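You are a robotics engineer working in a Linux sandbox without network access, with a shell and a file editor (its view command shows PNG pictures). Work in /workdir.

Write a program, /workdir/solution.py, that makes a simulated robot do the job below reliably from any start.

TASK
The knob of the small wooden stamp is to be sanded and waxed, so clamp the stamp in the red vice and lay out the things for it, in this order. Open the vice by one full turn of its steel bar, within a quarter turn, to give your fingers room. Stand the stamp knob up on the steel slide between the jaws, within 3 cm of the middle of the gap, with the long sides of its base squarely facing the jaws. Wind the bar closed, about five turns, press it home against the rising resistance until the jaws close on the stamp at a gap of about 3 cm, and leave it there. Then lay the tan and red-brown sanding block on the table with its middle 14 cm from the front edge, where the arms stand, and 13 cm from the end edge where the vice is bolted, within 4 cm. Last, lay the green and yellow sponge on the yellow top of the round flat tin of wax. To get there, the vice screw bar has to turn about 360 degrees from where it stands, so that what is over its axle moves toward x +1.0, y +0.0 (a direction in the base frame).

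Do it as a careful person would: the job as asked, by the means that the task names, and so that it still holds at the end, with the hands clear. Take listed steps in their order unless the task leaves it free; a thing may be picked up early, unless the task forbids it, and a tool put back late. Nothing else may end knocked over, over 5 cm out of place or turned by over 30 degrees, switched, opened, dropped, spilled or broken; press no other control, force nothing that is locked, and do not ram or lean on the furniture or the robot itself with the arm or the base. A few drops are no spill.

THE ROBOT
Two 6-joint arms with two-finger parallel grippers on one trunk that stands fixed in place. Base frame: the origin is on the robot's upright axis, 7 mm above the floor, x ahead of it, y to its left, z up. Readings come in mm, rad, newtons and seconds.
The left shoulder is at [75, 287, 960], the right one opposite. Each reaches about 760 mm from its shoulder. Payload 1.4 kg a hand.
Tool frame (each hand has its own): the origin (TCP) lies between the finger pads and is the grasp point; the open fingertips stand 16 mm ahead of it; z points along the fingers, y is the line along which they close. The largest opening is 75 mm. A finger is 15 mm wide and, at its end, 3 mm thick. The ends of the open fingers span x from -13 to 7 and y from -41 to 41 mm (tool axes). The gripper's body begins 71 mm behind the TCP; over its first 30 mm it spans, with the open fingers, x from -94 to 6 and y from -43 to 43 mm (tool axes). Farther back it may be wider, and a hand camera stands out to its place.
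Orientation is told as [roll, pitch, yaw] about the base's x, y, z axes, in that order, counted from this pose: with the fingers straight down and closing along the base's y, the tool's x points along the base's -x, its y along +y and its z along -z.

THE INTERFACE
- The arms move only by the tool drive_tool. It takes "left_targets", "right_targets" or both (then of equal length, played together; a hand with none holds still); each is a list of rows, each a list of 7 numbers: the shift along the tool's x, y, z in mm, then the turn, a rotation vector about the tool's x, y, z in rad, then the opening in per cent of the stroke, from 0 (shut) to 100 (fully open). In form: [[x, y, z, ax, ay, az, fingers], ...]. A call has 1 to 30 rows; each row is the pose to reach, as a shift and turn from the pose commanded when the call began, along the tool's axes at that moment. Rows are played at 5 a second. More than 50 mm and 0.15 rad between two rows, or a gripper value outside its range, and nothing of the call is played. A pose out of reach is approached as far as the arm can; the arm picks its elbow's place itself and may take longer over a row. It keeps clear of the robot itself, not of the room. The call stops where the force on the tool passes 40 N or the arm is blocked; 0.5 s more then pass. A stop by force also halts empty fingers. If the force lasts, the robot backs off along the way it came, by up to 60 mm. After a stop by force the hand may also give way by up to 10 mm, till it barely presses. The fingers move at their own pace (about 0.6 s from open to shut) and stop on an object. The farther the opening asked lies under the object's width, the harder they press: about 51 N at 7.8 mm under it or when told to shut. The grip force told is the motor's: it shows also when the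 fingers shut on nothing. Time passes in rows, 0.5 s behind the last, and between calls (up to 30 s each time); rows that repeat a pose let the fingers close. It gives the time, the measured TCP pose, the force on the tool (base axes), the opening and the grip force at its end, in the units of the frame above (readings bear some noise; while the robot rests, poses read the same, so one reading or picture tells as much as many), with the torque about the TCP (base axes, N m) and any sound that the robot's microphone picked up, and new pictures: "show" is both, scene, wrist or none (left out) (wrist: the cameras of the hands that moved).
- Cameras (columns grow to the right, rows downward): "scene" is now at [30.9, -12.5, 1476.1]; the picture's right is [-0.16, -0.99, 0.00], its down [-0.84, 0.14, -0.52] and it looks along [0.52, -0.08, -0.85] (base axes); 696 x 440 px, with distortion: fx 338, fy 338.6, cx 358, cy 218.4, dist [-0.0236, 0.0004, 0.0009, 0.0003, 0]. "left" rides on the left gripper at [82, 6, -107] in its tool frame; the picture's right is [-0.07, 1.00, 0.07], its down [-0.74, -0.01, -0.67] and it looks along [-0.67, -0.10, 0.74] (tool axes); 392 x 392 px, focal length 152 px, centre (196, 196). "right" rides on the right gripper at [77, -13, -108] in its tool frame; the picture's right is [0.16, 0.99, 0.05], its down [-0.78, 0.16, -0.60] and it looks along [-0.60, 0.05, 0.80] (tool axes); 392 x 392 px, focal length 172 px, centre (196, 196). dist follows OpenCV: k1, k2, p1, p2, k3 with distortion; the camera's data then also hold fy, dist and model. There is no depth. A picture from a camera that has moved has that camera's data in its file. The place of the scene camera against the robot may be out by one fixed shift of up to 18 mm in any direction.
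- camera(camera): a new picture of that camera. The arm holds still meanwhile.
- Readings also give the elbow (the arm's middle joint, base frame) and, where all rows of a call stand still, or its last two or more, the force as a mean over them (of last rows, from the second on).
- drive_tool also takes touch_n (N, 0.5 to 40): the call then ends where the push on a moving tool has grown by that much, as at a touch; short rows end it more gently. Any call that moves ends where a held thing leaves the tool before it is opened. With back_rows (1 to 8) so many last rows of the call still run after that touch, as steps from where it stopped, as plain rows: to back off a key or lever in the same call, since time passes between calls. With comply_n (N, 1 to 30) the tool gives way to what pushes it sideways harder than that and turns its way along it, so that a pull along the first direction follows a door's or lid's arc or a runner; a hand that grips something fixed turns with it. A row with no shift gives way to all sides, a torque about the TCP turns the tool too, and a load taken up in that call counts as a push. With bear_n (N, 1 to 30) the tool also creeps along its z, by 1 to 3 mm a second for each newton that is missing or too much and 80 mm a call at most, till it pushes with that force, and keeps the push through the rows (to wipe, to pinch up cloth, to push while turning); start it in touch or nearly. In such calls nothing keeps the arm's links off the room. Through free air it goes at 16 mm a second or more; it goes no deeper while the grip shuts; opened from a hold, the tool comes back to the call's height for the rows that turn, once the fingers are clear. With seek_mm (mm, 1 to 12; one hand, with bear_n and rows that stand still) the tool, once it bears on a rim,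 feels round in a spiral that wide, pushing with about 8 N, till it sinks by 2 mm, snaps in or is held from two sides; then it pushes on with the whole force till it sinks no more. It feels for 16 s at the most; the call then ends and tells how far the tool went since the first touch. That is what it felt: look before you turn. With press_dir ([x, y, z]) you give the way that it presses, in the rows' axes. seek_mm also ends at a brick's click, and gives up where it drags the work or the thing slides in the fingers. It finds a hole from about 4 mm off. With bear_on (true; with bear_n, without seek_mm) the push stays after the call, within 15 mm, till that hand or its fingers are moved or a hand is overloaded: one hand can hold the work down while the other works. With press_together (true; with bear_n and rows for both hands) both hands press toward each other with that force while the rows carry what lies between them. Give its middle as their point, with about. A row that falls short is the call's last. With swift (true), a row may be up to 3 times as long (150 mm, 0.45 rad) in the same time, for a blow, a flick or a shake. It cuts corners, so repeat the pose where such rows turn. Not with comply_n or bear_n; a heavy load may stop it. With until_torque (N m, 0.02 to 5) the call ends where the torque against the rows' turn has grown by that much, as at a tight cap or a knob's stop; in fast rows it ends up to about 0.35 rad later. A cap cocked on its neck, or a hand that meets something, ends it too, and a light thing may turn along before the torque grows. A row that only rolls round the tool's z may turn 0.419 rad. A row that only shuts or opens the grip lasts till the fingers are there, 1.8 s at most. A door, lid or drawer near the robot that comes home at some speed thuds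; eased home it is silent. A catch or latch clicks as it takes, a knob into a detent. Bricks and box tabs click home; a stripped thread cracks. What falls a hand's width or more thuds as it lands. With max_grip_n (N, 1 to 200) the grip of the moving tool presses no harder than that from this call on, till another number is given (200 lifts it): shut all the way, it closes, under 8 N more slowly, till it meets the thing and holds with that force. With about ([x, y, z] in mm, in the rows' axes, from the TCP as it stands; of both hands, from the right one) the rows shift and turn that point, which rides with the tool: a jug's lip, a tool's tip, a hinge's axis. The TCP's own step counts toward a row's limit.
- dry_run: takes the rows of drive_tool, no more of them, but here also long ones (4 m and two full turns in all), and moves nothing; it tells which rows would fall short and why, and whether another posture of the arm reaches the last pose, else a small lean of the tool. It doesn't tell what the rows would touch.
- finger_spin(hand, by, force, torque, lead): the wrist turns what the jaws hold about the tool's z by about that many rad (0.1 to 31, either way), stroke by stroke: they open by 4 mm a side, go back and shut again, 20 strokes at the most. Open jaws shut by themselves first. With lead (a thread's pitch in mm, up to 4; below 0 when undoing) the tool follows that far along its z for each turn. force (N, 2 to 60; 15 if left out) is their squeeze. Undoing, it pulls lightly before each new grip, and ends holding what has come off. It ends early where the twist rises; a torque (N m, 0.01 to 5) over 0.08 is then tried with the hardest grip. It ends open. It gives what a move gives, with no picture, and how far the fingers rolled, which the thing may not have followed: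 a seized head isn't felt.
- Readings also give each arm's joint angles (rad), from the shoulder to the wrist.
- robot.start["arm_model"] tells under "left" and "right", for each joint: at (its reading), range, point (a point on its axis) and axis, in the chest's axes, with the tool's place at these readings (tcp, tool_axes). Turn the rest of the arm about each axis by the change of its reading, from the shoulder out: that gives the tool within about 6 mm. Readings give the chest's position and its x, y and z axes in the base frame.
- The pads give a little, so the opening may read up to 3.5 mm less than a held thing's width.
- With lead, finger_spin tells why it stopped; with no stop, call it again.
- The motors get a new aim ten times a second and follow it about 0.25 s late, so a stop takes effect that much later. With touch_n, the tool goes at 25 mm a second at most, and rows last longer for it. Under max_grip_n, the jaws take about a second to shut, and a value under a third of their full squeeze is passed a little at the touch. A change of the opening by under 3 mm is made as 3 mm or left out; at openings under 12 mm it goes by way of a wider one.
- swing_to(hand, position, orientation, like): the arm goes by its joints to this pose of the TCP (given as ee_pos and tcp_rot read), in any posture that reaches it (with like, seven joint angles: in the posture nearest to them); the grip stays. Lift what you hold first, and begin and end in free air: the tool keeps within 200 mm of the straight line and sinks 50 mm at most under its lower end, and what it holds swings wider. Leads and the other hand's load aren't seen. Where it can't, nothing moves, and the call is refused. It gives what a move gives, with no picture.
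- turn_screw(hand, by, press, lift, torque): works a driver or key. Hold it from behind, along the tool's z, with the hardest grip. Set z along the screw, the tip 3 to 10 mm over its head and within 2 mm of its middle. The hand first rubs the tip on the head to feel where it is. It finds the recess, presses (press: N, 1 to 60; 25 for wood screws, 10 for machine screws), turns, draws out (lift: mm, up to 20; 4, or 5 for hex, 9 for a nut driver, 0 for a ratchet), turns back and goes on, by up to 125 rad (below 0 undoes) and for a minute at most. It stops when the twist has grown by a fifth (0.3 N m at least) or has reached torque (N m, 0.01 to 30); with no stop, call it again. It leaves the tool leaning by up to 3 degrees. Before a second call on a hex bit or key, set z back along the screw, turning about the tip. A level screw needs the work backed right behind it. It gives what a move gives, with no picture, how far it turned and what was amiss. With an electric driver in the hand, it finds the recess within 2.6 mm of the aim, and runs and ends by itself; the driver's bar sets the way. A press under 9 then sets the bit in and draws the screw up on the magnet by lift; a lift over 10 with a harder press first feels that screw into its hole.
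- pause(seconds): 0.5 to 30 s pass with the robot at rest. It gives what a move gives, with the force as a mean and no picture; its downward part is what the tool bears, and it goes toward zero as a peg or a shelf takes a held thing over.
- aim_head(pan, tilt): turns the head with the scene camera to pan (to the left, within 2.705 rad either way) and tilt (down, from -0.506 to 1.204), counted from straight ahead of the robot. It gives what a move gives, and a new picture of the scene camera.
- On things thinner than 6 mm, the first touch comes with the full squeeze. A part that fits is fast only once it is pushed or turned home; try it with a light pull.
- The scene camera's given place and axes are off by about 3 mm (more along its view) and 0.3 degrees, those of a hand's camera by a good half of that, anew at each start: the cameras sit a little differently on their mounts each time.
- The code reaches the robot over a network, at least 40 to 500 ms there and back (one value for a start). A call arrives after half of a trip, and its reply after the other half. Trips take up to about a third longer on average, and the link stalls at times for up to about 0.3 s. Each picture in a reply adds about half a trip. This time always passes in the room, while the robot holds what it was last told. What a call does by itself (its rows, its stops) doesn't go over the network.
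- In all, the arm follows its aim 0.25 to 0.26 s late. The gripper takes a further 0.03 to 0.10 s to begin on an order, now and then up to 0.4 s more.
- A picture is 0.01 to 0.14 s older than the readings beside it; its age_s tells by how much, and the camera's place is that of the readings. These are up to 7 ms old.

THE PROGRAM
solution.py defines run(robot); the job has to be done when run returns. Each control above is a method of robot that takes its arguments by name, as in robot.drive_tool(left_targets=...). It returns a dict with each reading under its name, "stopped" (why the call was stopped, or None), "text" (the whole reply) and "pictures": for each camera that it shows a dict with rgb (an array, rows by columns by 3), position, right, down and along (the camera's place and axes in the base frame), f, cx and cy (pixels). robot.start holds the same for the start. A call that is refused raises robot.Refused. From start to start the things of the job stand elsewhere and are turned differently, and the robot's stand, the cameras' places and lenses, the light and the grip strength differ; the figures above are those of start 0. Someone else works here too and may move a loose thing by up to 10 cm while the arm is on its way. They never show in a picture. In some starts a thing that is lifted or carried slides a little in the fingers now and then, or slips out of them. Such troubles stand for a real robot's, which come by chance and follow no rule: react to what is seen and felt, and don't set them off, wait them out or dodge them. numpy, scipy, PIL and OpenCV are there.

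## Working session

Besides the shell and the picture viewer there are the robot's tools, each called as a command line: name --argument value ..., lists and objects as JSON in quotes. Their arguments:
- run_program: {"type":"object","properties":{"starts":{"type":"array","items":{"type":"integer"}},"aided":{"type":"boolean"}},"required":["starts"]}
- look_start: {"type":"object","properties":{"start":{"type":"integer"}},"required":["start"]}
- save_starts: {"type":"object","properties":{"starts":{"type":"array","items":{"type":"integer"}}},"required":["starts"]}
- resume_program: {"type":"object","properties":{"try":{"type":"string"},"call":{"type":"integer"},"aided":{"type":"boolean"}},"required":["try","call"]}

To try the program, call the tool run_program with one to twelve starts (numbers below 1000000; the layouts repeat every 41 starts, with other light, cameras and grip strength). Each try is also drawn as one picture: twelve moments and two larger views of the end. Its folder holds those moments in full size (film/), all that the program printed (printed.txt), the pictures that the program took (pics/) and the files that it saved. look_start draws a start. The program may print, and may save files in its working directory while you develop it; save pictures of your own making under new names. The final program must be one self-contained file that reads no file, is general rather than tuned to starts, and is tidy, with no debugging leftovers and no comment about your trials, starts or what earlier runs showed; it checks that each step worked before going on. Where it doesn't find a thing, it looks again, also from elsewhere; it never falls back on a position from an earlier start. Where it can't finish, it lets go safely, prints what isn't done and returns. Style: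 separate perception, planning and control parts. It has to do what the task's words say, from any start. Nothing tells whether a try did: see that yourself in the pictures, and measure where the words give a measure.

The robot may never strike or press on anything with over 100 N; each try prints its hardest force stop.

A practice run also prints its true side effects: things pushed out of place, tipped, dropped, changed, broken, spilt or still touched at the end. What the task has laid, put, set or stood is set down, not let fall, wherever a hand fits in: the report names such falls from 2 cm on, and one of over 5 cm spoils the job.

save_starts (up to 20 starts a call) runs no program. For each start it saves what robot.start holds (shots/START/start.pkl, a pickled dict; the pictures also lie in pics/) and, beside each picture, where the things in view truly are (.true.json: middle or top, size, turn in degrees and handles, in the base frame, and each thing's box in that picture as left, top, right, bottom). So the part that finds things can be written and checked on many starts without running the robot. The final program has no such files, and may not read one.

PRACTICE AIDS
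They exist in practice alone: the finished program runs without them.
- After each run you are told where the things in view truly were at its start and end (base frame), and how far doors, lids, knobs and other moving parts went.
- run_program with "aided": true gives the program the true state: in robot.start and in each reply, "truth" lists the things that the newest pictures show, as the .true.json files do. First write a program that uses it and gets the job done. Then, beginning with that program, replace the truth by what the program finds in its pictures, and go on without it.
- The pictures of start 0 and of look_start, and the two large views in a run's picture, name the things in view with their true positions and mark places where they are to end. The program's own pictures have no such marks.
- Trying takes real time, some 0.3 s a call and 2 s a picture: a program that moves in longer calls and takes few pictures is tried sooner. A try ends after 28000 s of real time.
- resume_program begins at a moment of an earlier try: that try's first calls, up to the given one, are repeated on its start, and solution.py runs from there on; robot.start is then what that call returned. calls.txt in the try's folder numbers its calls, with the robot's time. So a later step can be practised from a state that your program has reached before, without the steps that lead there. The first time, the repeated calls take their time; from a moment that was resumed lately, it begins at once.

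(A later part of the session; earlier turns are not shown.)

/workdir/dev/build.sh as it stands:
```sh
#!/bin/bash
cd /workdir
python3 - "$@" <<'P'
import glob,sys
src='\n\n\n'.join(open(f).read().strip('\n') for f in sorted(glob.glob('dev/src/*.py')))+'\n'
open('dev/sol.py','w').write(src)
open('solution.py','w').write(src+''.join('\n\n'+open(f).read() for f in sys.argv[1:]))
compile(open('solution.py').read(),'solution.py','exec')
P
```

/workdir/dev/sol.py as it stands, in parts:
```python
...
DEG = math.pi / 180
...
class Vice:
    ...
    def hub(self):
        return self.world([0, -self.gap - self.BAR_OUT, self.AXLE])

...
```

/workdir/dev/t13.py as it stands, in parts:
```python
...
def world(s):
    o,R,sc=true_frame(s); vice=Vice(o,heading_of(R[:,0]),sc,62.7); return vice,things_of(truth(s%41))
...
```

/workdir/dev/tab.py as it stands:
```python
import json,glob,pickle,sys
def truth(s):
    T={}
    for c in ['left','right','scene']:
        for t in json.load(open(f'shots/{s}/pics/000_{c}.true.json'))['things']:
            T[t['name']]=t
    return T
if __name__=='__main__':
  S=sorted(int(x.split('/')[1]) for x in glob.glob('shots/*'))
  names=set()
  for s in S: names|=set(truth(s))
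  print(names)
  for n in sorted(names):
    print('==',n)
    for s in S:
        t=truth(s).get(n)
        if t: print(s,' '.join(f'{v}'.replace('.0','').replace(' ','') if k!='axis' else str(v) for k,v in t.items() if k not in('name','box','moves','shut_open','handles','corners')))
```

```bash
cd /workdir && sed -n 14,62p runs/016_start4/trace.txt | cut -c1-200; cat dev/t13.py; cat dev/t14.py; cat dev/t18.py
```

```text
#38 r travel<wind<open_vice [ -39.5 -190.1   56.6] aim [-0.8  2.1 -1. ] dq [ 0  7  6  1 10 -6] w 0.0 F [ 0.7  1.2 -0.3] sp 121
#39 r wind<open_vice<run [ -39.8 -170.8    8.3] aim [-0.5  2.8 -2.7] dq [  2  10   6 -10   9   5] w 0.0 F [ 1.4  1.8 -1. ] sp 131
#40 r stroke<wind<open_vice [ -39.8 -170.7    7.7] aim [-0.6  2.6 -2.1] dq [ 2  8  6 -8  8  5] w 0.0 F [ 1.2  1.6 -0.8] sp 131
#41 r nudge<stroke<wind [ -42.4 -120.4   -1. ] aim [0.9 5.  5.1] dq [ 13 -11   9   5  12  13] w 0.0 F [ 1.  2. -0.] sp 181
#42 r push_round<stroke<wind [ -45.8 -120.1   14.3] aim [-4.7  6.2  5. ] dq [ 1 16  0 57 20 -9] w 0.0 F [-1.5  1.9  2.2] sp 173
#43 r push_round<stroke<wind [ -59.5 -116.8   25.7] aim [-2.3  3.4  4.1] dq [  0  13  -3  46  12 -10] w 0.0 F [-0.9  1.3  2. ] sp 167
#44 r push_round<stroke<wind [ -64.7 -115.8   39. ] aim [-1.4  0.8  7.4] dq [ -3 -16   9  25   3  10] w 0.0 F [-1.6 -1.4  2. ] sp 174
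#45 r push_round<stroke<wind [ -64.6 -117.1   56.8] aim [-0.8 -0.1  6.7] dq [ -4 -15   3  26   2   5] w 0.0 F [-1.9 -1.8  2. ] sp 184
#46 r push_round<stroke<wind [ -61.9 -118.7   70.2] aim [2.4 0.5 9.2] dq [  0 -16   1  24  22   7] w 0.0 F [-0.5 -0.9  2.2] sp 187
#47 r push_round<stroke<wind [ -53.8 -118.1   82.6] aim [ 4.4  0.8 10.5] dq [  4 -21   1  13  32   8] w 0.0 F [ 0.6 -0.3  1.9] sp 189
#48 r push_round<stroke<wind [ -42.6 -117.8   92.7] aim [ 5.6  1.2 11.9] dq [  6 -26   1   3  37  12] w 0.0 F [ 1.3 -0.1  1.8] sp 190
#49 r push_round<stroke<wind [ -30.3 -117.3  100.8] aim [ 7.5  1.3 12.4] dq [  9 -20  -8  -1  43  15] w 0.0 F [1.8 0.4 1.9] sp 189
#50 r push_round<stroke<wind [ -15.1 -116.9  104.7] aim [ 8.6  0.9 11.9] dq [  9 -18  -9 -13  43  16] w 0.0 F [2.7 0.7 1.5] sp 181
#51 r push_round<stroke<wind [   3.  -116.9  108.5] aim [6.8 0.5 6.6] dq [  7  -4  -9 -18  34   5] w 0.0 F [2.8 1.2 0.7] sp 174
#52 r stroke<wind<open_vice [ -10.4 -166.3  107.8] aim [-0.9 -1.6 -4.1] dq [-3 15 -9  5 -9 -5] w 0.0 F [-0.6 -0.1 -0.2] sp 133
#54 r stroke<wind<open_vice [  -8.5 -170.5    0.3] aim [ 1.8  0.4 -3.3] dq [  4  10  -7 -12   0  11] w 0.0 F [ 1.1  1.  -0.9] sp 119
#55 r nudge<stroke<wind [   1.2 -134.9  -10.9] aim [-6.  15.2  5.1] dq [23 -2 19 33 20  9] w 0.0 F [ 0.5  4.7 -0.3] sp 162
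#56 r push_round<stroke<wind [  -4.3 -133.2   -9.4] aim [-18.4  27.4  12.4] dq [ 28   5  29 124  38   7] w 0.0 F [-4.4  6.2  2.2] sp 169
#57 r push_round<stroke<wind [ -13.4 -132.2   -4.2] aim [-24.4  37.3  17. ] dq [ 40  18  37 175  51   4] w 0.0 F [-5.2 10.   2.8] sp 171
#58 r push_round<stroke<wind [ -20.5 -131.6    1. ] aim [-31.3  46.3  19.1] dq [ 53  29  52 207  49   3] w 0.0 F [-5.4 14.1  2.5] sp 172
#59 r push_round<stroke<wind [ -21.1 -130.8    1.9] aim [-38.6  55.   19.2] dq [ 64  41  73 215  47  30] w 0.0 F [-4.3 18.   1.3] sp 171
#60 r push_round<stroke<wind [ -22.8 -130.8    3.7] aim [0. 0. 0.] dq [0 0 0 0 0 0] w 0.0 F [0. 0. 0.] sp 172
#61 r stroke<wind<open_vice [ -44.3 -116.9    2.3] aim [ 33.4 -53.2  -5.4] dq [ -51  -53  -97 -123  -38  -26] w 0.0 F [ -1.9 -22.2  -0.7] sp 136
#64 r stroke<wind<open_vice [ -54.  -109.5    3.4] aim [ 47.3 -60.6  -6.4] dq [ -50  -74 -101 -200  -12   10] w 0.0 F [  2.2 -24.7  -3.3] sp 135
#65 r nudge<settle<stroke [-70.  -96.3  16.6] aim [ 42.1 -55.6 -12.8] dq [ -50  -58 -119 -162  -16    1] w 0.0 F [ -0.4 -27.2  -3.3] sp 145
#66 r nudge<settle<stroke [ -61.7 -105.8   10.5] aim [ 44.8 -62.3  -8.1] dq [ -58  -77 -107 -186  -14  -10] w 0.0 F [  0.4 -28.1  -3. ] sp 138
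#67 r nudge<settle<stroke [ -50.4 -120.1    2.8] aim [ 45.3 -64.9   0.3] dq [ -56  -93  -93 -190  -13  -16] w 0.0 F [  0.7 -26.7  -1.9] sp 131
#68 r nudge<settle<stroke [ -38.2 -137.1   -2. ] aim [ 44.9 -65.6   7.4] dq [ -52 -105  -76 -200  -12  -13] w 0.0 F [  1.5 -24.5  -1.3] sp 124
#69 r nudge<settle<stroke [ -38.2 -137.1   -2. ] aim [ 45.  -65.5   7.5] dq [ -52 -105  -76 -200  -12  -11] w 0.0 F [  1.5 -24.5  -1.2] sp 124
#70 r nudge<settle<stroke [ -38.2 -137.1   -2. ] aim [ 45.  -65.5   7.7] dq [ -52 -105  -76 -200  -12   -8] w 0.0 F [  1.5 -24.5  -1.2] sp 124
#71 r nudge<settle<stroke [ -38.  -137.4   -1.7] aim [ 45.  -65.1   7.6] dq [ -52 -103  -76 -199   -8  -12] w 0.0 F [  1.7 -24.2  -1.2] sp 124
#72 r nudge<stroke<wind [ -31.4 -102.4    2.3] aim [ 43.8 -48.8   4.4] dq [ -34  -73  -59 -185  -21  -19] w 0.0 F [  5.7 -15.   -2.3] sp 171
#73 r push_round<stroke<wind [ -46.3 -114.3   13. ] aim [ 40.4 -58.6  -0.3] dq [ -55  -79  -41 -229  -16  -21] w 0.0 F [  4.9 -19.1  -2.2] sp 177
#74 r push_round<stroke<wind [ -65.5 -119.4   23.6] aim [ 39.7 -56.5  -8.9] dq [ -48  -51  -76 -207   17  -31] w 0.0 F [  3.2 -19.4  -3.6] sp 172
#75 r push_round<stroke<wind [ -63.2 -122.2   33. ] aim [ 37.5 -53.9   1.4] dq [ -49  -82  -55 -193   28  -40] w 0.0 F [  2.5 -20.4  -2.3] sp 172
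#76 r push_round<stroke<wind [ -60.4 -125.    49.5] aim [ 32.8 -48.5   2.6] dq [ -49  -91  -25 -211   34  -35] w 0.0 F [  4.1 -18.6  -3. ] sp 174
#77 r push_round<stroke<wind [ -56.7 -125.6   66.4] aim [ 28.1 -42.3   3.6] dq [ -47  -99    4 -227   34  -32] w 0.0 F [  5.8 -16.4  -3.8] sp 178
#78 r push_round<stroke<wind [ -48.1 -125.7   82.9] aim [ 24.5 -36.    6.7] dq [ -44 -119   44 -264   37  -12] w 0.0 F [  9.1 -13.9  -4.6] sp 179
#79 r push_round<stroke<wind [ -31.6 -125.5   98.5] aim [ 20.2 -30.2  10.1] dq [ -40 -144   91 -307   28   -8] w 0.0 F [ 13.2 -11.3  -5.2] sp 178
#80 r push_round<stroke<wind [ -20.8 -123.9  104.3] aim [ 18.3 -26.3  11.4] dq [ -33 -150  108 -320   18   -9] w 0.0 F [15.3 -9.4 -5.3] sp 179
#81 r push_round<stroke<wind [ -11.5 -118.   107.6] aim [ 18.8 -28.5  10.4] dq [ -36 -145  102 -320    0  -19] w 0.0 F [15.5 -9.7 -5. ] sp 179
#82 r push_round<stroke<wind [  -6.  -118.2  107.8] aim [ 20.3 -31.3   8. ] dq [ -38 -137  101 -332  -10  -18] w 0.0 F [16.1 -9.8 -5.3] sp 175
#83 r stroke<wind<open_vice [ -34.  -133.6  107.8] aim [ 14.6 -36.6  -5. ] dq [ -54 -124   34 -249  -21  -20] w 0.0 F [  3.2 -18.4  -7.2] sp 127
#86 r travel<park<stand_clear [ -53.2 -267.8  152.4] aim [0. 0. 0.] dq [0 0 0 0 0 0] w 0.0 F [0. 0. 0.] sp 61
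from sol import *
from tab import truth
from vm import true_frame
import time
np.set_printoptions(suppress=True,precision=1,linewidth=200)
def things_of(T):
    out={}
    for n,K in (('grade stamp',Stamp),('sanding block',Block),('tin of table wax',Tin),('moisture meter',Block)):
        t=T.get(n)
        if t: out[K if n[0]!='m' else 'meter']=K(np.array([*t['centre'][:2],t['foot_top_z'][0]]),rot(UP*t['yaw']*DEG),np.array(t['size'])*([102/96,102/96,24/21] if K is Tin else 1))
    t=T.get('scouring sponge')
    if t:
        c=np.array(t['corners']); a,b=(c[0]-c[3])[:2],(c[1]-c[0])[:2]
        if norm(a)<norm(b): a,b=b,a
        out[Sponge]=Sponge(np.array([*t['centre'][:2],2*t['centre'][2]-t['top_z']-2]),rot(UP*heading_of(a)),np.array([norm(a)+5,norm(b)+5,2*(t['top_z']-t['centre'][2])+2]))
    return out
def world(s):
    o,R,sc=true_frame(s); vice=Vice(o,heading_of(R[:,0]),sc,62.7); return vice,things_of(truth(s%41))
if __name__=='__main__':
  arms=[Kinematics('left'),Kinematics('right')]
  for s in range(41):
    vice,th=world(s); sp=vice_space(vice)+ROBOT_DECK+Space.at_vice(vice,[[(-380,1000),(-8,2000),(-60,0)]])+space_of([t for k,t in th.items() if k!=Stamp])
    t0=time.time(); t=plan_transfer(arms,th[Stamp],stamp_goals(th[Stamp],vice),sp)
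    print(s,'%.1fs'%(time.time()-t0),t and (t.arm.side,round(t.cost,1),round(math.acos(-t.grasp.R[2,2])/DEG),round(t.goal.tilt/DEG),[round(t.arm.solve(*t.grasp.tool(x))[1]) for x in (th[Stamp],t.goal)]),th[Sponge].size/vice.scale,th[Stamp].size/vice.scale,th[Block].size/vice.scale)
from t13 import *
for s in (36,28,18,27,16,1,11,5,4,37,39,31,20,0):
    vice,th=world(s); K=Crank(Kinematics('right'),vice); o=[]
    for a in (-106,-90,-60,-30,0,30,60,90,106):
        try:
            q=K.posture(a*DEG,K.DEPTH); K.posture(a*DEG,K.CLEAR); z=K.arm.pose(q)[1][:,2]@vice.axes; o.append('%2.0f/%2.0f/%2.0f/%-3.0f'%(heading_of(z)/DEG,math.acos(-z[2])/DEG,K.posture(a*DEG,K.CLEAR)[4]/DEG,K.arm.solve(*K.arm.pose(q))[1]))
        except Failure: o.append('  -  ')
    d=vice.hub-K.arm.mount; print('%2d'%s,' '.join(o),'dist %.0f radial %.0f'%(norm(d[:2]),(heading_of(d)-vice.yaw)/DEG))
from t13 import *
np.set_printoptions(precision=0)
for s in (4,39,37,20,0,36):
  vice,th=world(s); K=Crank(Kinematics('right'),vice); print(s)
  for a in (-106,-60,0,60,106):
    q=K.posture(a*DEG,K.DEPTH); p,R=K.arm.pose(q); print(a,q/DEG,K.posture(a*DEG,K.CLEAR)/DEG,'deck room %.0f'%min(ROBOT_DECK.arm_room(K.arm,x,hand_balls(0)) for x in (q,K.posture(a*DEG,K.CLEAR))),K.arm.links(q)[0][2:4].ravel())
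```

```bash
cd /workdir && ls runs/016_start4 runs/016_start4/film; python3 - <<'P'
import sys; sys.path.insert(0,'dev')
from t13 import *
for s in range(41):
    v,th=world(s); print(s,v.hub.round(),round(v.yaw/DEG),round(v.scale,3),end=' | ' if s%3<2 else '\n')
P
```

```text
runs/016_start4:
calls.txt
film
film.png
log.pkl
pics
printed.txt
solution.py
trace.txt

runs/016_start4/film:
00_0s.png
01_13s.png
02_17s.png
03_32s.png
04_49s.png
05_62s.png
06_83s.png
07_95s.png
08_106s.png
09_113s.png
10_134s.png
11_137s.png
0 [ 630. -178.  773.] 2 0.944 | 1 [ 705. -208.  874.] -1 1.05 | 2 [ 636. -286.  771.] -2 0.946
3 [ 597. -246.  806.] 0 0.974 | 4 [ 244. -581.  788.] -45 0.953 | 5 [631. -83. 857.] -4 1.043
6 [ 605. -285.  844.] -3 1.02 | 7 [ 658. -269.  877.] -1 1.05 | 8 [ 649. -204.  871.] -2 1.054
9 [ 652. -245.  851.] -6 1.034 | 10 [ 628. -264.  786.] -2 0.956 | 11 [629. -27. 882.] -4 1.055
12 [ 696. -183.  853.] -1 1.039 | 13 [ 677. -190.  801.] 4 0.974 | 14 [ 574. -288.  838.] -5 1.024
15 [ 619. -212.  787.] -2 0.964 | 16 [ 712. -274.  876.] 2 1.052 | 17 [ 652. -277.  872.] -1 1.045
18 [ 735. -151.  850.] 4 1.018 | 19 [ 683. -228.  874.] -2 1.052 | 20 [ 301. -566.  799.] -43 0.965
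21 [ 707. -224.  865.] 4 1.043 | 22 [ 707. -155.  855.] 1 1.032 | 23 [ 646. -193.  793.] 4 0.962
24 [ 666. -188.  870.] 3 1.05 | 25 [ 706. -204.  858.] 0 1.045 | 26 [ 610. -206.  814.] 2 0.978
27 [ 727. -130.  869.] 6 1.041 | 28 [ 737. -171.  856.] -2 1.039 | 29 [ 624. -176.  792.] 3 0.967
30 [ 611. -241.  805.] 0 0.979 | 31 [ 374. -604.  804.] -38 0.979 | 32 [ 657. -192.  856.] 5 1.029
33 [ 576. -262.  773.] 0 0.946 | 34 [ 635. -240.  793.] 1 0.96 | 35 [ 639. -224.  859.] 2 1.038
36 [ 750. -112.  851.] 7 1.02 | 37 [ 222. -610.  781.] -51 0.946 | 38 [ 687. -231.  865.] 7 1.034
39 [ 438. -379.  849.] -39 1.022 | 40 [ 627. -283.  876.] -2 1.048 | 
```

```bash
cd /workdir && dev/build.sh dev/dbg.py && python3 dev/t14.py; for s in 36 39 28 19; do grep -h "^\[" runs/016_start$s/printed.txt | cut -c1-500; done; grep "nudge<stroke" runs/016_start36/trace.txt | cut -c1-150 | head -8; grep "nudge<stroke" runs/016_start39/trace.txt | cut -c1-150 | head -8
```

```text
36 26/80/30/15  32/80/38/17  43/82/51/19  51/83/60/20  54/83/63/25  54/83/63/21  48/85/56/20  38/85/45/18  33/85/38/17  dist 715 radial 8
28 41/81/44/15  46/82/50/15  56/84/61/17  56/84/61/43  56/84/61/56  56/84/61/51  56/84/61/31  52/85/56/16  46/85/50/16  dist 690 radial 12
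18 36/81/42/17  41/81/48/18  51/83/60/20  54/83/63/36  54/83/63/49  54/83/63/45  54/83/63/25  47/85/55/20  41/85/49/19  dist 691 radial 9
27 37/81/44/18  43/82/51/19  53/83/62/21  53/83/63/43  53/83/63/55  53/83/63/50  54/83/63/28  47/85/56/20  42/86/50/19  dist 688 radial 8
16 40/82/57/27  45/82/62/28  48/79/66/46  48/79/66/70  48/79/66/80  48/79/66/73  48/79/66/51  47/82/65/29  44/86/62/28  dist 652 radial 0
 1 50/83/59/20  54/83/63/25  54/83/63/56  53/83/63/82  53/83/63/94  53/83/63/88  54/83/63/67  54/83/63/36  54/83/62/21  dist 652 radial 9
11 58/84/46/70  58/84/46/85  58/84/45/114 58/84/45/139 58/84/44/151 58/84/45/147 58/84/45/127 58/84/46/98  58/84/46/83  dist 631 radial 30
 5 58/84/53/71  58/84/53/86  58/84/52/115 58/84/52/141 58/84/52/156 58/84/52/153 58/84/52/134 58/84/53/106 58/84/53/90  dist 610 radial 24
 4 58/68/65/152 58/68/65/157 58/70/65/166 58/74/66/166 58/75/66/171 58/73/65/177 58/70/65/177 58/68/65/167 58/68/65/160 dist 336 radial -11
37 58/67/66/140 58/68/65/145 58/69/65/156 58/71/65/164 58/71/65/170 58/71/65/172 58/69/65/167 58/68/65/156 58/67/66/149 dist 350 radial -12
39 58/74/59/285 58/66/54/298 58/60/49/320 58/55/45/332 58/52/42/325 58/55/45/317 58/61/50/309 58/69/56/301 58/73/59/297 dist 387 radial 27
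31 54/67/67/132 55/67/67/136 57/66/66/144 58/66/66/156 58/66/66/162 58/66/66/157 57/66/66/146 55/67/67/140 54/67/67/137 dist 437 radial -6
20 58/66/66/173 58/66/66/182 58/67/66/199 58/75/71/196 58/72/68/211 58/70/68/211 58/68/66/203 58/66/66/186 58/66/66/177 dist 359 radial -5
 0 53/83/63/50  53/83/63/63  53/82/64/91  52/82/64/117 52/82/64/135 52/82/64/137 53/82/64/123 53/83/63/98  53/83/63/83  dist 583 radial 10
[132+8 c1.3 F3 3529+1][160+7 c1.3 F4 3690+0][18+9 c1.4 F3 3709-1][48+0 c1.9 F4 3767-11]
[82+8 c2.8 F4 3674+0][154+7 c3.1 F6 3518+2][28+9 c2.3 F3 3490+2][156+5 c1.9 F4 3338-2][28+5 c2.7 F4 3308+0][156+5 c2.0 F4 3154-2][30+3 c1.8 F4 3126-4][160+5 c2.7 F4 2964-2][190+5 c3.1 F3 2774-2][156+6 c3.5 F4 2616+0][26+7 c2.3 F3 2590-0][156+10 c3.1 F4 2430+4][20+7 c2.5 F3 2411+3][156+8 c3.2 F4 2257+1][30+6 c2.3 F3 2229-1][156+9 c3.1 F4 2070+2][20+10 c1.8 F3 2048+4][156+9 c2.9 F4 1894+2][28+4 c2.1 F3 1869-1][160+4 c2.1 F4 1709-1][24+4 c2.3 F3 1686-2][66+10 c1.5 F10 1619-1]
[32+0 c1.6 F12 3452-16]#58  settle 9.2/4.0 [-0.4  7.2  5.7]
[98+0 c1.2 F3 3526+7][156+8 c1.8 F10 3693-3]#99  settle 9.6/4.0 [-1.5  8.   5.1]
[-4+31 c1.4 F3 3708-22]#111  settle 10.0/4.0 [-0.7  7.3  6.9]
[6+24 c1.3 F2 3708-16]#123  settle 9.7/4.0 [-1.4  7.8  5.6]
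[26+0 c1.2 F1 3710+8][46+0 c1.1 F10 3797-33]
[101+0 c1.3 F4 3664-1][163+0 c1.0 F5 3506-6][208-9 c1.2 F3 3300-8][168-5 c1.4 F4 3132-8][170-7 c1.0 F3 2967-13][163+0 c1.2 F3 2799-9][25+0 c1.5 F3 2764+2][166+0 c1.0 F3 2607-7][200-5 c1.4 F4 2406-6][162+0 c1.1 F5 2243-5][200-4 c1.4 F3 2043-5][164-1 c1.4 F3 1881-7][164+0 c1.2 F4 1719-9][25+0 c2.3 F3 1682+3][49+13 c1.9 F9 1639-3]
[120+11 c1.9 F3 3525-1][158+10 c2.6 F4 3684-2][30+5 c1.3 F3 3708+4][56-4 c2.2 F3 3767+1]
[96+8 c3.4 F3 3674-2][158+6 c2.3 F3 3518-4][20+10 c3.3 F3 3496-2][152+12 c1.4 F3 3340+2][28+10 c4.2 F3 3315-1][166+0 c1.3 F3 3159-10][12+10 c2.8 F3 3135+1][148+15 c1.8 F4 2983+5][34+8 c3.3 F3 2956-2][148+16 c1.5 F3 2801+5][32+10 c3.9 F3 2774-0][148+17 c1.5 F3 2620+6][38+5 c3.2 F3 2594-6][150+13 c1.4 F3 2436+2][24+10 c3.3 F3 2415-1][150+15 c1.6 F4 2260+4][34+5 c1.7 F3 2236-6][163+0 c1.3 F3 2078-11][17+9 c2.7 F3 2051-1][156+8 c1.4 F4 1897-3][20+8 c2.6 F3 1876-2][156+7 c1.9 F3 1721-3][22+9 c1.9 F2 
[126+10 c1.4 F3 3533-7][160+7 c2.0 F3 3690-4][20+10 c1.3 F2 3713-7][62-10 c2.5 F3 3767+1]
[102-0 c2.6 F4 3666-0][166-5 c2.7 F3 3505-5][200-3 c1.6 F2 3302-2][162+2 c2.8 F3 3134+4][200-3 c2.3 F3 2940-2][166-4 c1.0 F3 2774-2][158+7 c1.4 F3 2607+7][40-8 c1.7 F2 2579-5][166-0 c1.6 F3 2407+1][158+7 c1.3 F3 2242+8][28-2 c2.1 F2 2221+1][160+4 c1.5 F3 2056+6][204-4 c1.9 F3 1859-1][166-1 c1.6 F3 1690+2][62+3 c1.8 F8 1631-1]
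#42 r nudge<stroke<wind [ -45.5 -124.9  -11.8] aim [1.1 1.4 6.1] dq [  3 -15  16 -15  -6   5] w 0.0 F [0.7 0.3 0.7] sp 17
#58 r nudge<stroke<wind [   1.3 -134.6  -12.1] aim [-2.9 12.6 -0.4] dq [16  3 -2 -3  8  3] w 0.0 F [ 1.8  2.1 -0.4] sp 16
#75 r nudge<stroke<wind [ -48.2 -134.    77.1] aim [ 2.2 -0.2 10.8] dq [  0 -15  -3  -4  -4   1] w 0.0 F [0.3 0.  0.6] sp 19
#84 r nudge<stroke<wind [   1.1 -137.   -15.5] aim [-1.3 12.3  5.9] dq [16 -8  2 -5  8  1] w 0.0 F [ 1.8  2.  -0.1] sp 15
#137 r nudge<stroke<wind [ -71.5 -134.7   43.8] aim [1.6 5.3 7. ] dq [  9 -10   2  -9  -8  14] w 0.0 F [1.3 1.4 0.5] sp 36
#153 r nudge<stroke<wind [   1.3 -139.6   84.2] aim [-3.3 14.9  9.4] dq [ 20 -20  17 -14   7   4] w 0.0 F [1.6 2.2 0.5] sp 19
#172 r nudge<stroke<wind [ -54.6 -130.2    9.6] aim [ 2.8  2.  10.8] dq [  4 -15  -2  -5  -3   3] w 0.0 F [0.6 0.5 0.6] sp 20
#181 r nudge<stroke<wind [   2.7 -133.7   92. ] aim [-2.1 10.6  4.7] dq [ 15 -13  16 -14  -1   1] w 0.0 F [1.7 1.8 0.4] sp 16
#41 r nudge<stroke<wind [ -43.5 -135.3    4.8] aim [-3.6  9.   3.5] dq [ 22   6  -1 -23  20  16] w 0.0 F [ 2.2  6.7 -2. ] sp 330
#59 r nudge<stroke<wind [ -67.  -119.3   51.9] aim [ 12.6 -11.9  -8.2] dq [ -9   0   1 -10 -92 -24] w 0.0 F [ 3.3 -2.  -3.2] sp 322
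#76 r nudge<stroke<wind [  10.7 -136.4    4.5] aim [  3.4 -10.2  -5.2] dq [-21 -29   3  72 -21 -87] w 0.0 F [-2.7 -6.  -3.1] sp 289
#100 r nudge<stroke<wind [ -46.8 -128.1  114.5] aim [ 8.8 -7.6 -6.5] dq [  5 -18  11  -7 -99 -16] w 0.0 F [ 3.9 -0.5 -3.7] sp 304
#112 r nudge<stroke<wind [ -55.4 -125.4  108. ] aim [ 9.8 -7.7 -6.3] dq [   5  -17    4    3 -101  -20] w 0.0 F [ 3.6 -0.9 -4.1] sp 310
#124 r nudge<stroke<wind [ -47.6 -126.8  114.8] aim [ 8.5 -7.2 -6.6] dq [   7  -20    9    1 -102  -20] w 0.0 F [ 3.8 -0.5 -4.2] sp 305
#137 r nudge<stroke<wind [   6.5 -141.     4. ] aim [ 3.7 -8.5 -4.5] dq [-15 -26  -2  68 -26 -75] w 0.0 F [-2.1 -4.9 -2.9] sp 294
#190 r nudge<stroke<wind [ -63.7 -132.    76.1] aim [-1.1  1.  -1.7] dq [  5   4   6 -10  -3   6] w 0.0 F [ 1.1  2.4 -1.6] sp 314
```

```bash
cd /workdir && sed -n 14,75p runs/016_start39/trace.txt | cut -c1-170; grep -n "" runs/016_start39/calls.txt | sed -n 48,54p | cut -c1-300
```

```text
#38 r travel<wind<open_vice [ -41.9 -196.7   63.3] aim [-3.2  0.9 -2.9] dq [ -1  11  11 -19  11   1] w 0.0 F [ 1.   1.8 -0.1] sp 312
#39 r wind<open_vice<run [ -42.3 -175.8   13.4] aim [-2.8  0.  -3. ] dq [  1  10  11 -18  -3   6] w 0.0 F [ 1.   1.1 -0.3] sp 322
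#40 r stroke<wind<open_vice [ -43.1 -175.8   12.7] aim [-2.  -0.  -2.3] dq [  1   8   9 -16  -3   6] w 0.0 F [ 0.9  1.  -0.2] sp 323
#41 r nudge<stroke<wind [ -43.5 -135.3    4.8] aim [-3.6  9.   3.5] dq [ 22   6  -1 -23  20  16] w 0.0 F [ 2.2  6.7 -2. ] sp 330
#42 r push_round<stroke<wind [ -47.  -135.5    8.8] aim [-10.3  19.6  15.7] dq [ 35 -22 -12  13  86   3] w 0.0 F [-1.9  5.2  0.6] sp 327
#43 r push_round<stroke<wind [ -51.1 -135.    19.5] aim [-16.6  28.7  21.5] dq [ 51 -17 -12  -9 131  15] w 0.0 F [-1.4 10.1  0. ] sp 323
#44 r push_round<stroke<wind [ -52.9 -134.5   30.2] aim [-26.   37.6  25.6] dq [ 74 -20 -11  -7 165  21] w 0.0 F [-1.5 14.1 -1.3] sp 320
#45 r push_round<stroke<wind [ -54.2 -134.2   38.6] aim [-37.7  45.6  31. ] dq [ 87 -22 -10   4 225  29] w 0.0 F [-3.8 15.6  0.1] sp 319
#46 r push_round<stroke<wind [ -55.3 -133.1   48.8] aim [-50.   51.   35.8] dq [ 96 -21  -5   8 289  40] w 0.0 F [-5.8 17.8  1.6] sp 316
#47 r push_round<stroke<wind [ -56.3 -132.5   55.4] aim [-61.3  54.5  46.4] dq [102 -39   0  20 354  51] w 0.0 F [-9.7 16.   6.8] sp 314
#48 r push_round<stroke<wind [ -56.3 -132.    57.3] aim [-72.4  57.3  54.2] dq [107 -48   5  27 417  54] w 0.0 F [-12.7  15.7  10.4] sp 314
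#49 r push_round<stroke<wind [ -55.2 -131.6   61. ] aim [-84.3  58.8  61. ] dq [111 -54  13  31 481  58] w 0.0 F [-15.5  16.   13.5] sp 312
#50 r push_round<stroke<wind [ -44.8 -144.    60.3] aim [0. 0. 0.] dq [0 0 0 0 0 0] w 0.0 F [0. 0. 0.] sp 314
#51 r stroke<wind<open_vice [ -75.6 -162.1   53.8] aim [ 10.3 -12.3  -5.9] dq [-14 -15   3  -8 -84  -9] w 0.0 F [ 1.2 -5.8 -0.7] sp 317
#54 r stroke<wind<open_vice [ -70.4 -162.3   45.7] aim [  7.7 -12.6  -7.5] dq [-16 -13  10  -8 -80 -10] w 0.0 F [ 1.1 -5.7 -0.7] sp 317
#55 r nudge<settle<stroke [ -67.6 -170.1   41.3] aim [  8.9 -14.   -5.8] dq [-14 -25  15 -16 -94  -8] w 0.0 F [ 1.3 -6.7 -0.4] sp 318
#56 r nudge<settle<stroke [ -67.9 -170.3   42.2] aim [  9.8 -13.2  -3.8] dq [-12 -31  13 -15 -93  -7] w 0.0 F [ 1.1 -7.   0. ] sp 320
#57 r nudge<settle<stroke [ -67.6 -170.3   42.7] aim [ 10.5 -12.5  -2.4] dq [ -9 -34  12 -14 -93  -5] w 0.0 F [ 1.1 -7.1  0.1] sp 320
#58 r nudge<settle<stroke [ -67.7 -169.7   43.9] aim [ 11.2 -12.3  -2.2] dq [ -9 -33  10 -15 -93  -3] w 0.0 F [ 1.3 -6.8 -0. ] sp 320
#59 r nudge<stroke<wind [ -67.  -119.3   51.9] aim [ 12.6 -11.9  -8.2] dq [ -9   0   1 -10 -92 -24] w 0.0 F [ 3.3 -2.  -3.2] sp 322
#60 r push_round<stroke<wind [ -70.2 -127.1   63.6] aim [ 17.6 -10.5  -1.2] dq [  -4  -13  -12   -8 -101  -19] w 0.0 F [ 3.1 -3.7 -2.2] sp 317
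#61 r push_round<stroke<wind [ -64.5 -128.4   75.1] aim [20.3 -7.3  4.3] dq [ -1 -14 -15 -31 -88 -12] w 0.0 F [ 3.8 -2.2 -1.8] sp 312
#62 r push_round<stroke<wind [ -58.2 -128.7   83.9] aim [22.4 -4.  10.9] dq [  1 -20 -15 -55 -74  -7] w 0.0 F [ 4.4 -0.9 -1. ] sp 309
#63 r push_round<stroke<wind [ -48.3 -127.9   96.3] aim [21.1 -1.9 13.1] dq [  4 -17 -24 -48 -62 -22] w 0.0 F [ 4.  -0.1 -1. ] sp 308
#64 r push_round<stroke<wind [ -34.8 -125.9  107.7] aim [20.3 -2.3 12.5] dq [  3 -14 -30 -34 -58 -30] w 0.0 F [ 3.7  0.2 -1.2] sp 303
#65 r push_round<stroke<wind [ -18.  -124.2  112.9] aim [20.6 -5.  10.7] dq [ -4 -13 -28 -31 -60 -39] w 0.0 F [ 3.6 -0.5 -0.8] sp 296
#66 r push_round<stroke<wind [   1.6 -124.   111.5] aim [18.9 -8.4  8.8] dq [-11 -23 -25  -3 -63 -63] w 0.0 F [ 2.2 -3.  -1.2] sp 292
#67 r stroke<wind<open_vice [ -21.3 -165.5  111.2] aim [  8.6 -11.5  -0. ] dq [-17 -43  -1  37 -76 -53] w 0.0 F [-1.3 -9.1 -2. ] sp 291
#70 r stroke<wind<open_vice [ -13.9 -160.     2.1] aim [ 15.6 -19.2  -5.6] dq [-43 -32  -9  77 -62 -90] w 0.0 F [ -3.  -12.5  -4.6] sp 289
#71 r nudge<settle<stroke [  -3.9 -166.1    2.4] aim [ 13.  -20.4  -1. ] dq [-46 -58   3 101 -57 -99] w 0.0 F [ -4.6 -14.   -5. ] sp 286
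#72 r nudge<settle<stroke [   1.8 -175.4    0.3] aim [ 11.4 -21.4  -0.7] dq [-46 -58   7  90 -58 -99] w 0.0 F [ -5.2 -14.7  -3.7] sp 286
#73 r nudge<settle<stroke [   0.7 -176.    -0.2] aim [ 11.  -20.6  -0.8] dq [-44 -58   8  90 -58 -99] w 0.0 F [ -5.1 -14.3  -3.8] sp 287
#74 r nudge<settle<stroke [   1.  -176.1   -0.3] aim [ 10.6 -20.5  -0.7] dq [-44 -58   8  90 -56 -99] w 0.0 F [ -5.2 -14.3  -3.7] sp 287
#75 r nudge<settle<stroke [   1.  -176.1   -0.3] aim [ 10.5 -20.5  -0.7] dq [-44 -58   8  90 -56 -99] w 0.0 F [ -5.2 -14.3  -3.7] sp 287
#76 r nudge<stroke<wind [  10.7 -136.4    4.5] aim [  3.4 -10.2  -5.2] dq [-21 -29   3  72 -21 -87] w 0.0 F [-2.7 -6.  -3.1] sp 289
#77 r push_round<stroke<wind [  10.4 -135.2    3.2] aim [-11.8  -4.  -11.8] dq [ -4 -27  13 116   1 -97] w 0.0 F [-4.4 -4.4 -4.6] sp 290
#78 r push_round<stroke<wind [  10.6 -133.    -0.2] aim [-17.5   0.  -14.1] dq [ -1 -13   6 129  39 -98] w 0.0 F [-5.4 -2.3 -5.2] sp 288
#79 r push_round<stroke<wind [  10.6 -132.1   -1. ] aim [-25.4   2.7 -15.4] dq [   4  -10   10  146   65 -104] w 0.0 F [-7.1 -2.  -5.5] sp 286
#80 r push_round<stroke<wind [   8.8 -131.7   -1.8] aim [-32.1   4.8 -15.9] dq [   8   -8   15  154   84 -112] w 0.0 F [-8.2 -1.9 -5.5] sp 286
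#81 r push_round<stroke<wind [   4.8 -130.5   -2.4] aim [-36.8   5.6 -16. ] dq [  13  -17   24  175   85 -121] w 0.0 F [-8.9 -2.  -6.5] sp 287
#82 r push_round<stroke<wind [ -10.7 -128.4   -8.5] aim [-31.7   4.5  -9.7] dq [  12  -24   18  157   71 -106] w 0.0 F [-8.5 -3.  -4.4] sp 294
#83 r push_round<stroke<wind [ -38.9 -125.8   -8.5] aim [-15.    1.2  -2.9] dq [  6 -23   3  94  30 -75] w 0.0 F [-5.2 -3.7 -1.3] sp 309
#84 r push_round<stroke<wind [ -54.7 -127.8   11.9] aim [-10.4   0.7  -2.7] dq [  8 -20   7  56   7 -49] w 0.0 F [-2.9 -2.6 -0.7] sp 330
#85 r push_round<stroke<wind [ -53.9 -133.7   32.2] aim [-18.8   6.6  -2.4] dq [ 23 -12  12  48  32 -26] w 0.0 F [-2.8  0.5 -0.3] sp 320
#86 r push_round<stroke<wind [ -91.  -119.6   43.2] aim [ 6.9 -1.1  0.7] dq [  5  -8  -5  -9 -36  -4] w 0.0 F [ 1.5 -0.  -1.5] sp 323
#87 r push_round<stroke<wind [ -82.5 -121.7   63.9] aim [23.6 -6.4  3.2] dq [ -4  -6 -23 -34 -87  -8] w 0.0 F [ 4.2 -1.1 -2.5] sp 319
#88 r push_round<stroke<wind [ -61.  -125.8   80.6] aim [22.2 -8.5  3.7] dq [  -1  -15  -11  -41 -103  -11] w 0.0 F [ 4.9 -1.5 -2.6] sp 309
#89 r push_round<stroke<wind [ -52.9 -128.1   89.2] aim [22.9 -7.9 10. ] dq [ -6 -24 -17 -39 -84 -16] w 0.0 F [ 3.4 -3.9  0.1] sp 309
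#90 r push_round<stroke<wind [ -41.  -129.4  103.6] aim [20.7 -6.2  9.4] dq [ -5 -15 -18 -43 -69 -20] w 0.0 F [ 3.7 -1.7 -0.5] sp 304
#91 r push_round<stroke<wind [ -22.6 -127.3  112.3] aim [18.  -7.   7.3] dq [ -6 -17 -17 -26 -68 -36] w 0.0 F [ 3.  -2.2 -0.7] sp 299
#92 r push_round<stroke<wind [ -14.4 -128.   112.4] aim [18.9 -7.6  6.1] dq [ -7 -14 -21 -18 -71 -40] w 0.0 F [ 3.2 -1.8 -1.3] sp 297
#93 r stroke<wind<open_vice [ -36.1 -168.4  110.4] aim [ 8.3 -9.8 -1.1] dq [-11 -34  -4  29 -76 -33] w 0.0 F [-0.8 -7.6 -1.5] sp 295
#95 r stroke<wind<open_vice [ -50.2 -171.1  104.9] aim [ 6.8 -9.3 -2.7] dq [  -1  -52   16    2 -105  -10] w 0.0 F [ 1.3 -5.8 -2.3] sp 295
#96 r nudge<settle<stroke [ -48.7 -174.5  109.3] aim [  5.6 -10.2  -5.2] dq [  -2  -46   21   -1 -106  -15] w 0.0 F [ 1.4 -5.6 -2.4] sp 298
#97 r nudge<settle<stroke [ -50.4 -174.9  107.8] aim [  6.4 -10.   -4.9] dq [ -3 -39  16  -4 -97 -21] w 0.0 F [ 1.3 -5.4 -2.1] sp 300
#98 r nudge<settle<stroke [ -50.3 -175.4  107.4] aim [  8.1 -10.1  -3.6] dq [ -3 -37  12  -7 -96 -19] w 0.0 F [ 1.5 -5.3 -1.9] sp 300
#99 r nudge<settle<stroke [ -49.6 -175.2  107.3] aim [  9.3 -10.4  -2.3] dq [ -5 -38   7  -3 -96 -15] w 0.0 F [ 1.2 -5.9 -1.6] sp 300
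#100 r nudge<stroke<wind [ -46.8 -128.1  114.5] aim [ 8.8 -7.6 -6.5] dq [  5 -18  11  -7 -99 -16] w 0.0 F [ 3.9 -0.5 -3.7] sp 304
#101 r push_round<stroke<wind [ -28.8 -128.7  109.4] aim [13.9 -9.7 -4.7] dq [ -6  -7  -7   3 -90 -27] w 0.0 F [ 3.3 -1.7 -3.1] sp 303
#102 r push_round<stroke<wind [ -13.5 -129.2  111.3] aim [ 16.7 -11.5  -4.7] dq [-11  -8 -12  10 -96 -40] w 0.0 F [ 3.3 -2.5 -3.2] sp 297
#103 r push_round<stroke<wind [   4.2 -129.3  108.9] aim [ 17.4 -13.7  -4.9] dq [-18 -12 -18  37 -88 -67] w 0.0 F [ 2.  -4.2 -3.6] sp 294
#104 r stroke<wind<open_vice [ -17.8 -170.4  111. ] aim [  8.3 -11.   -0.1] dq [-17 -40   1  32 -71 -46] w 0.0 F [-1.2 -8.3 -2. ] sp 289
48:48 100.6 s drive_tool
49:49 101.7 s drive_tool
50:50 103.1 s drive_tool
51:51 104.8 s drive_tool
52:52 105.0 s camera
53:53 105.2 s camera
54:54 107.0 s drive_tool
```

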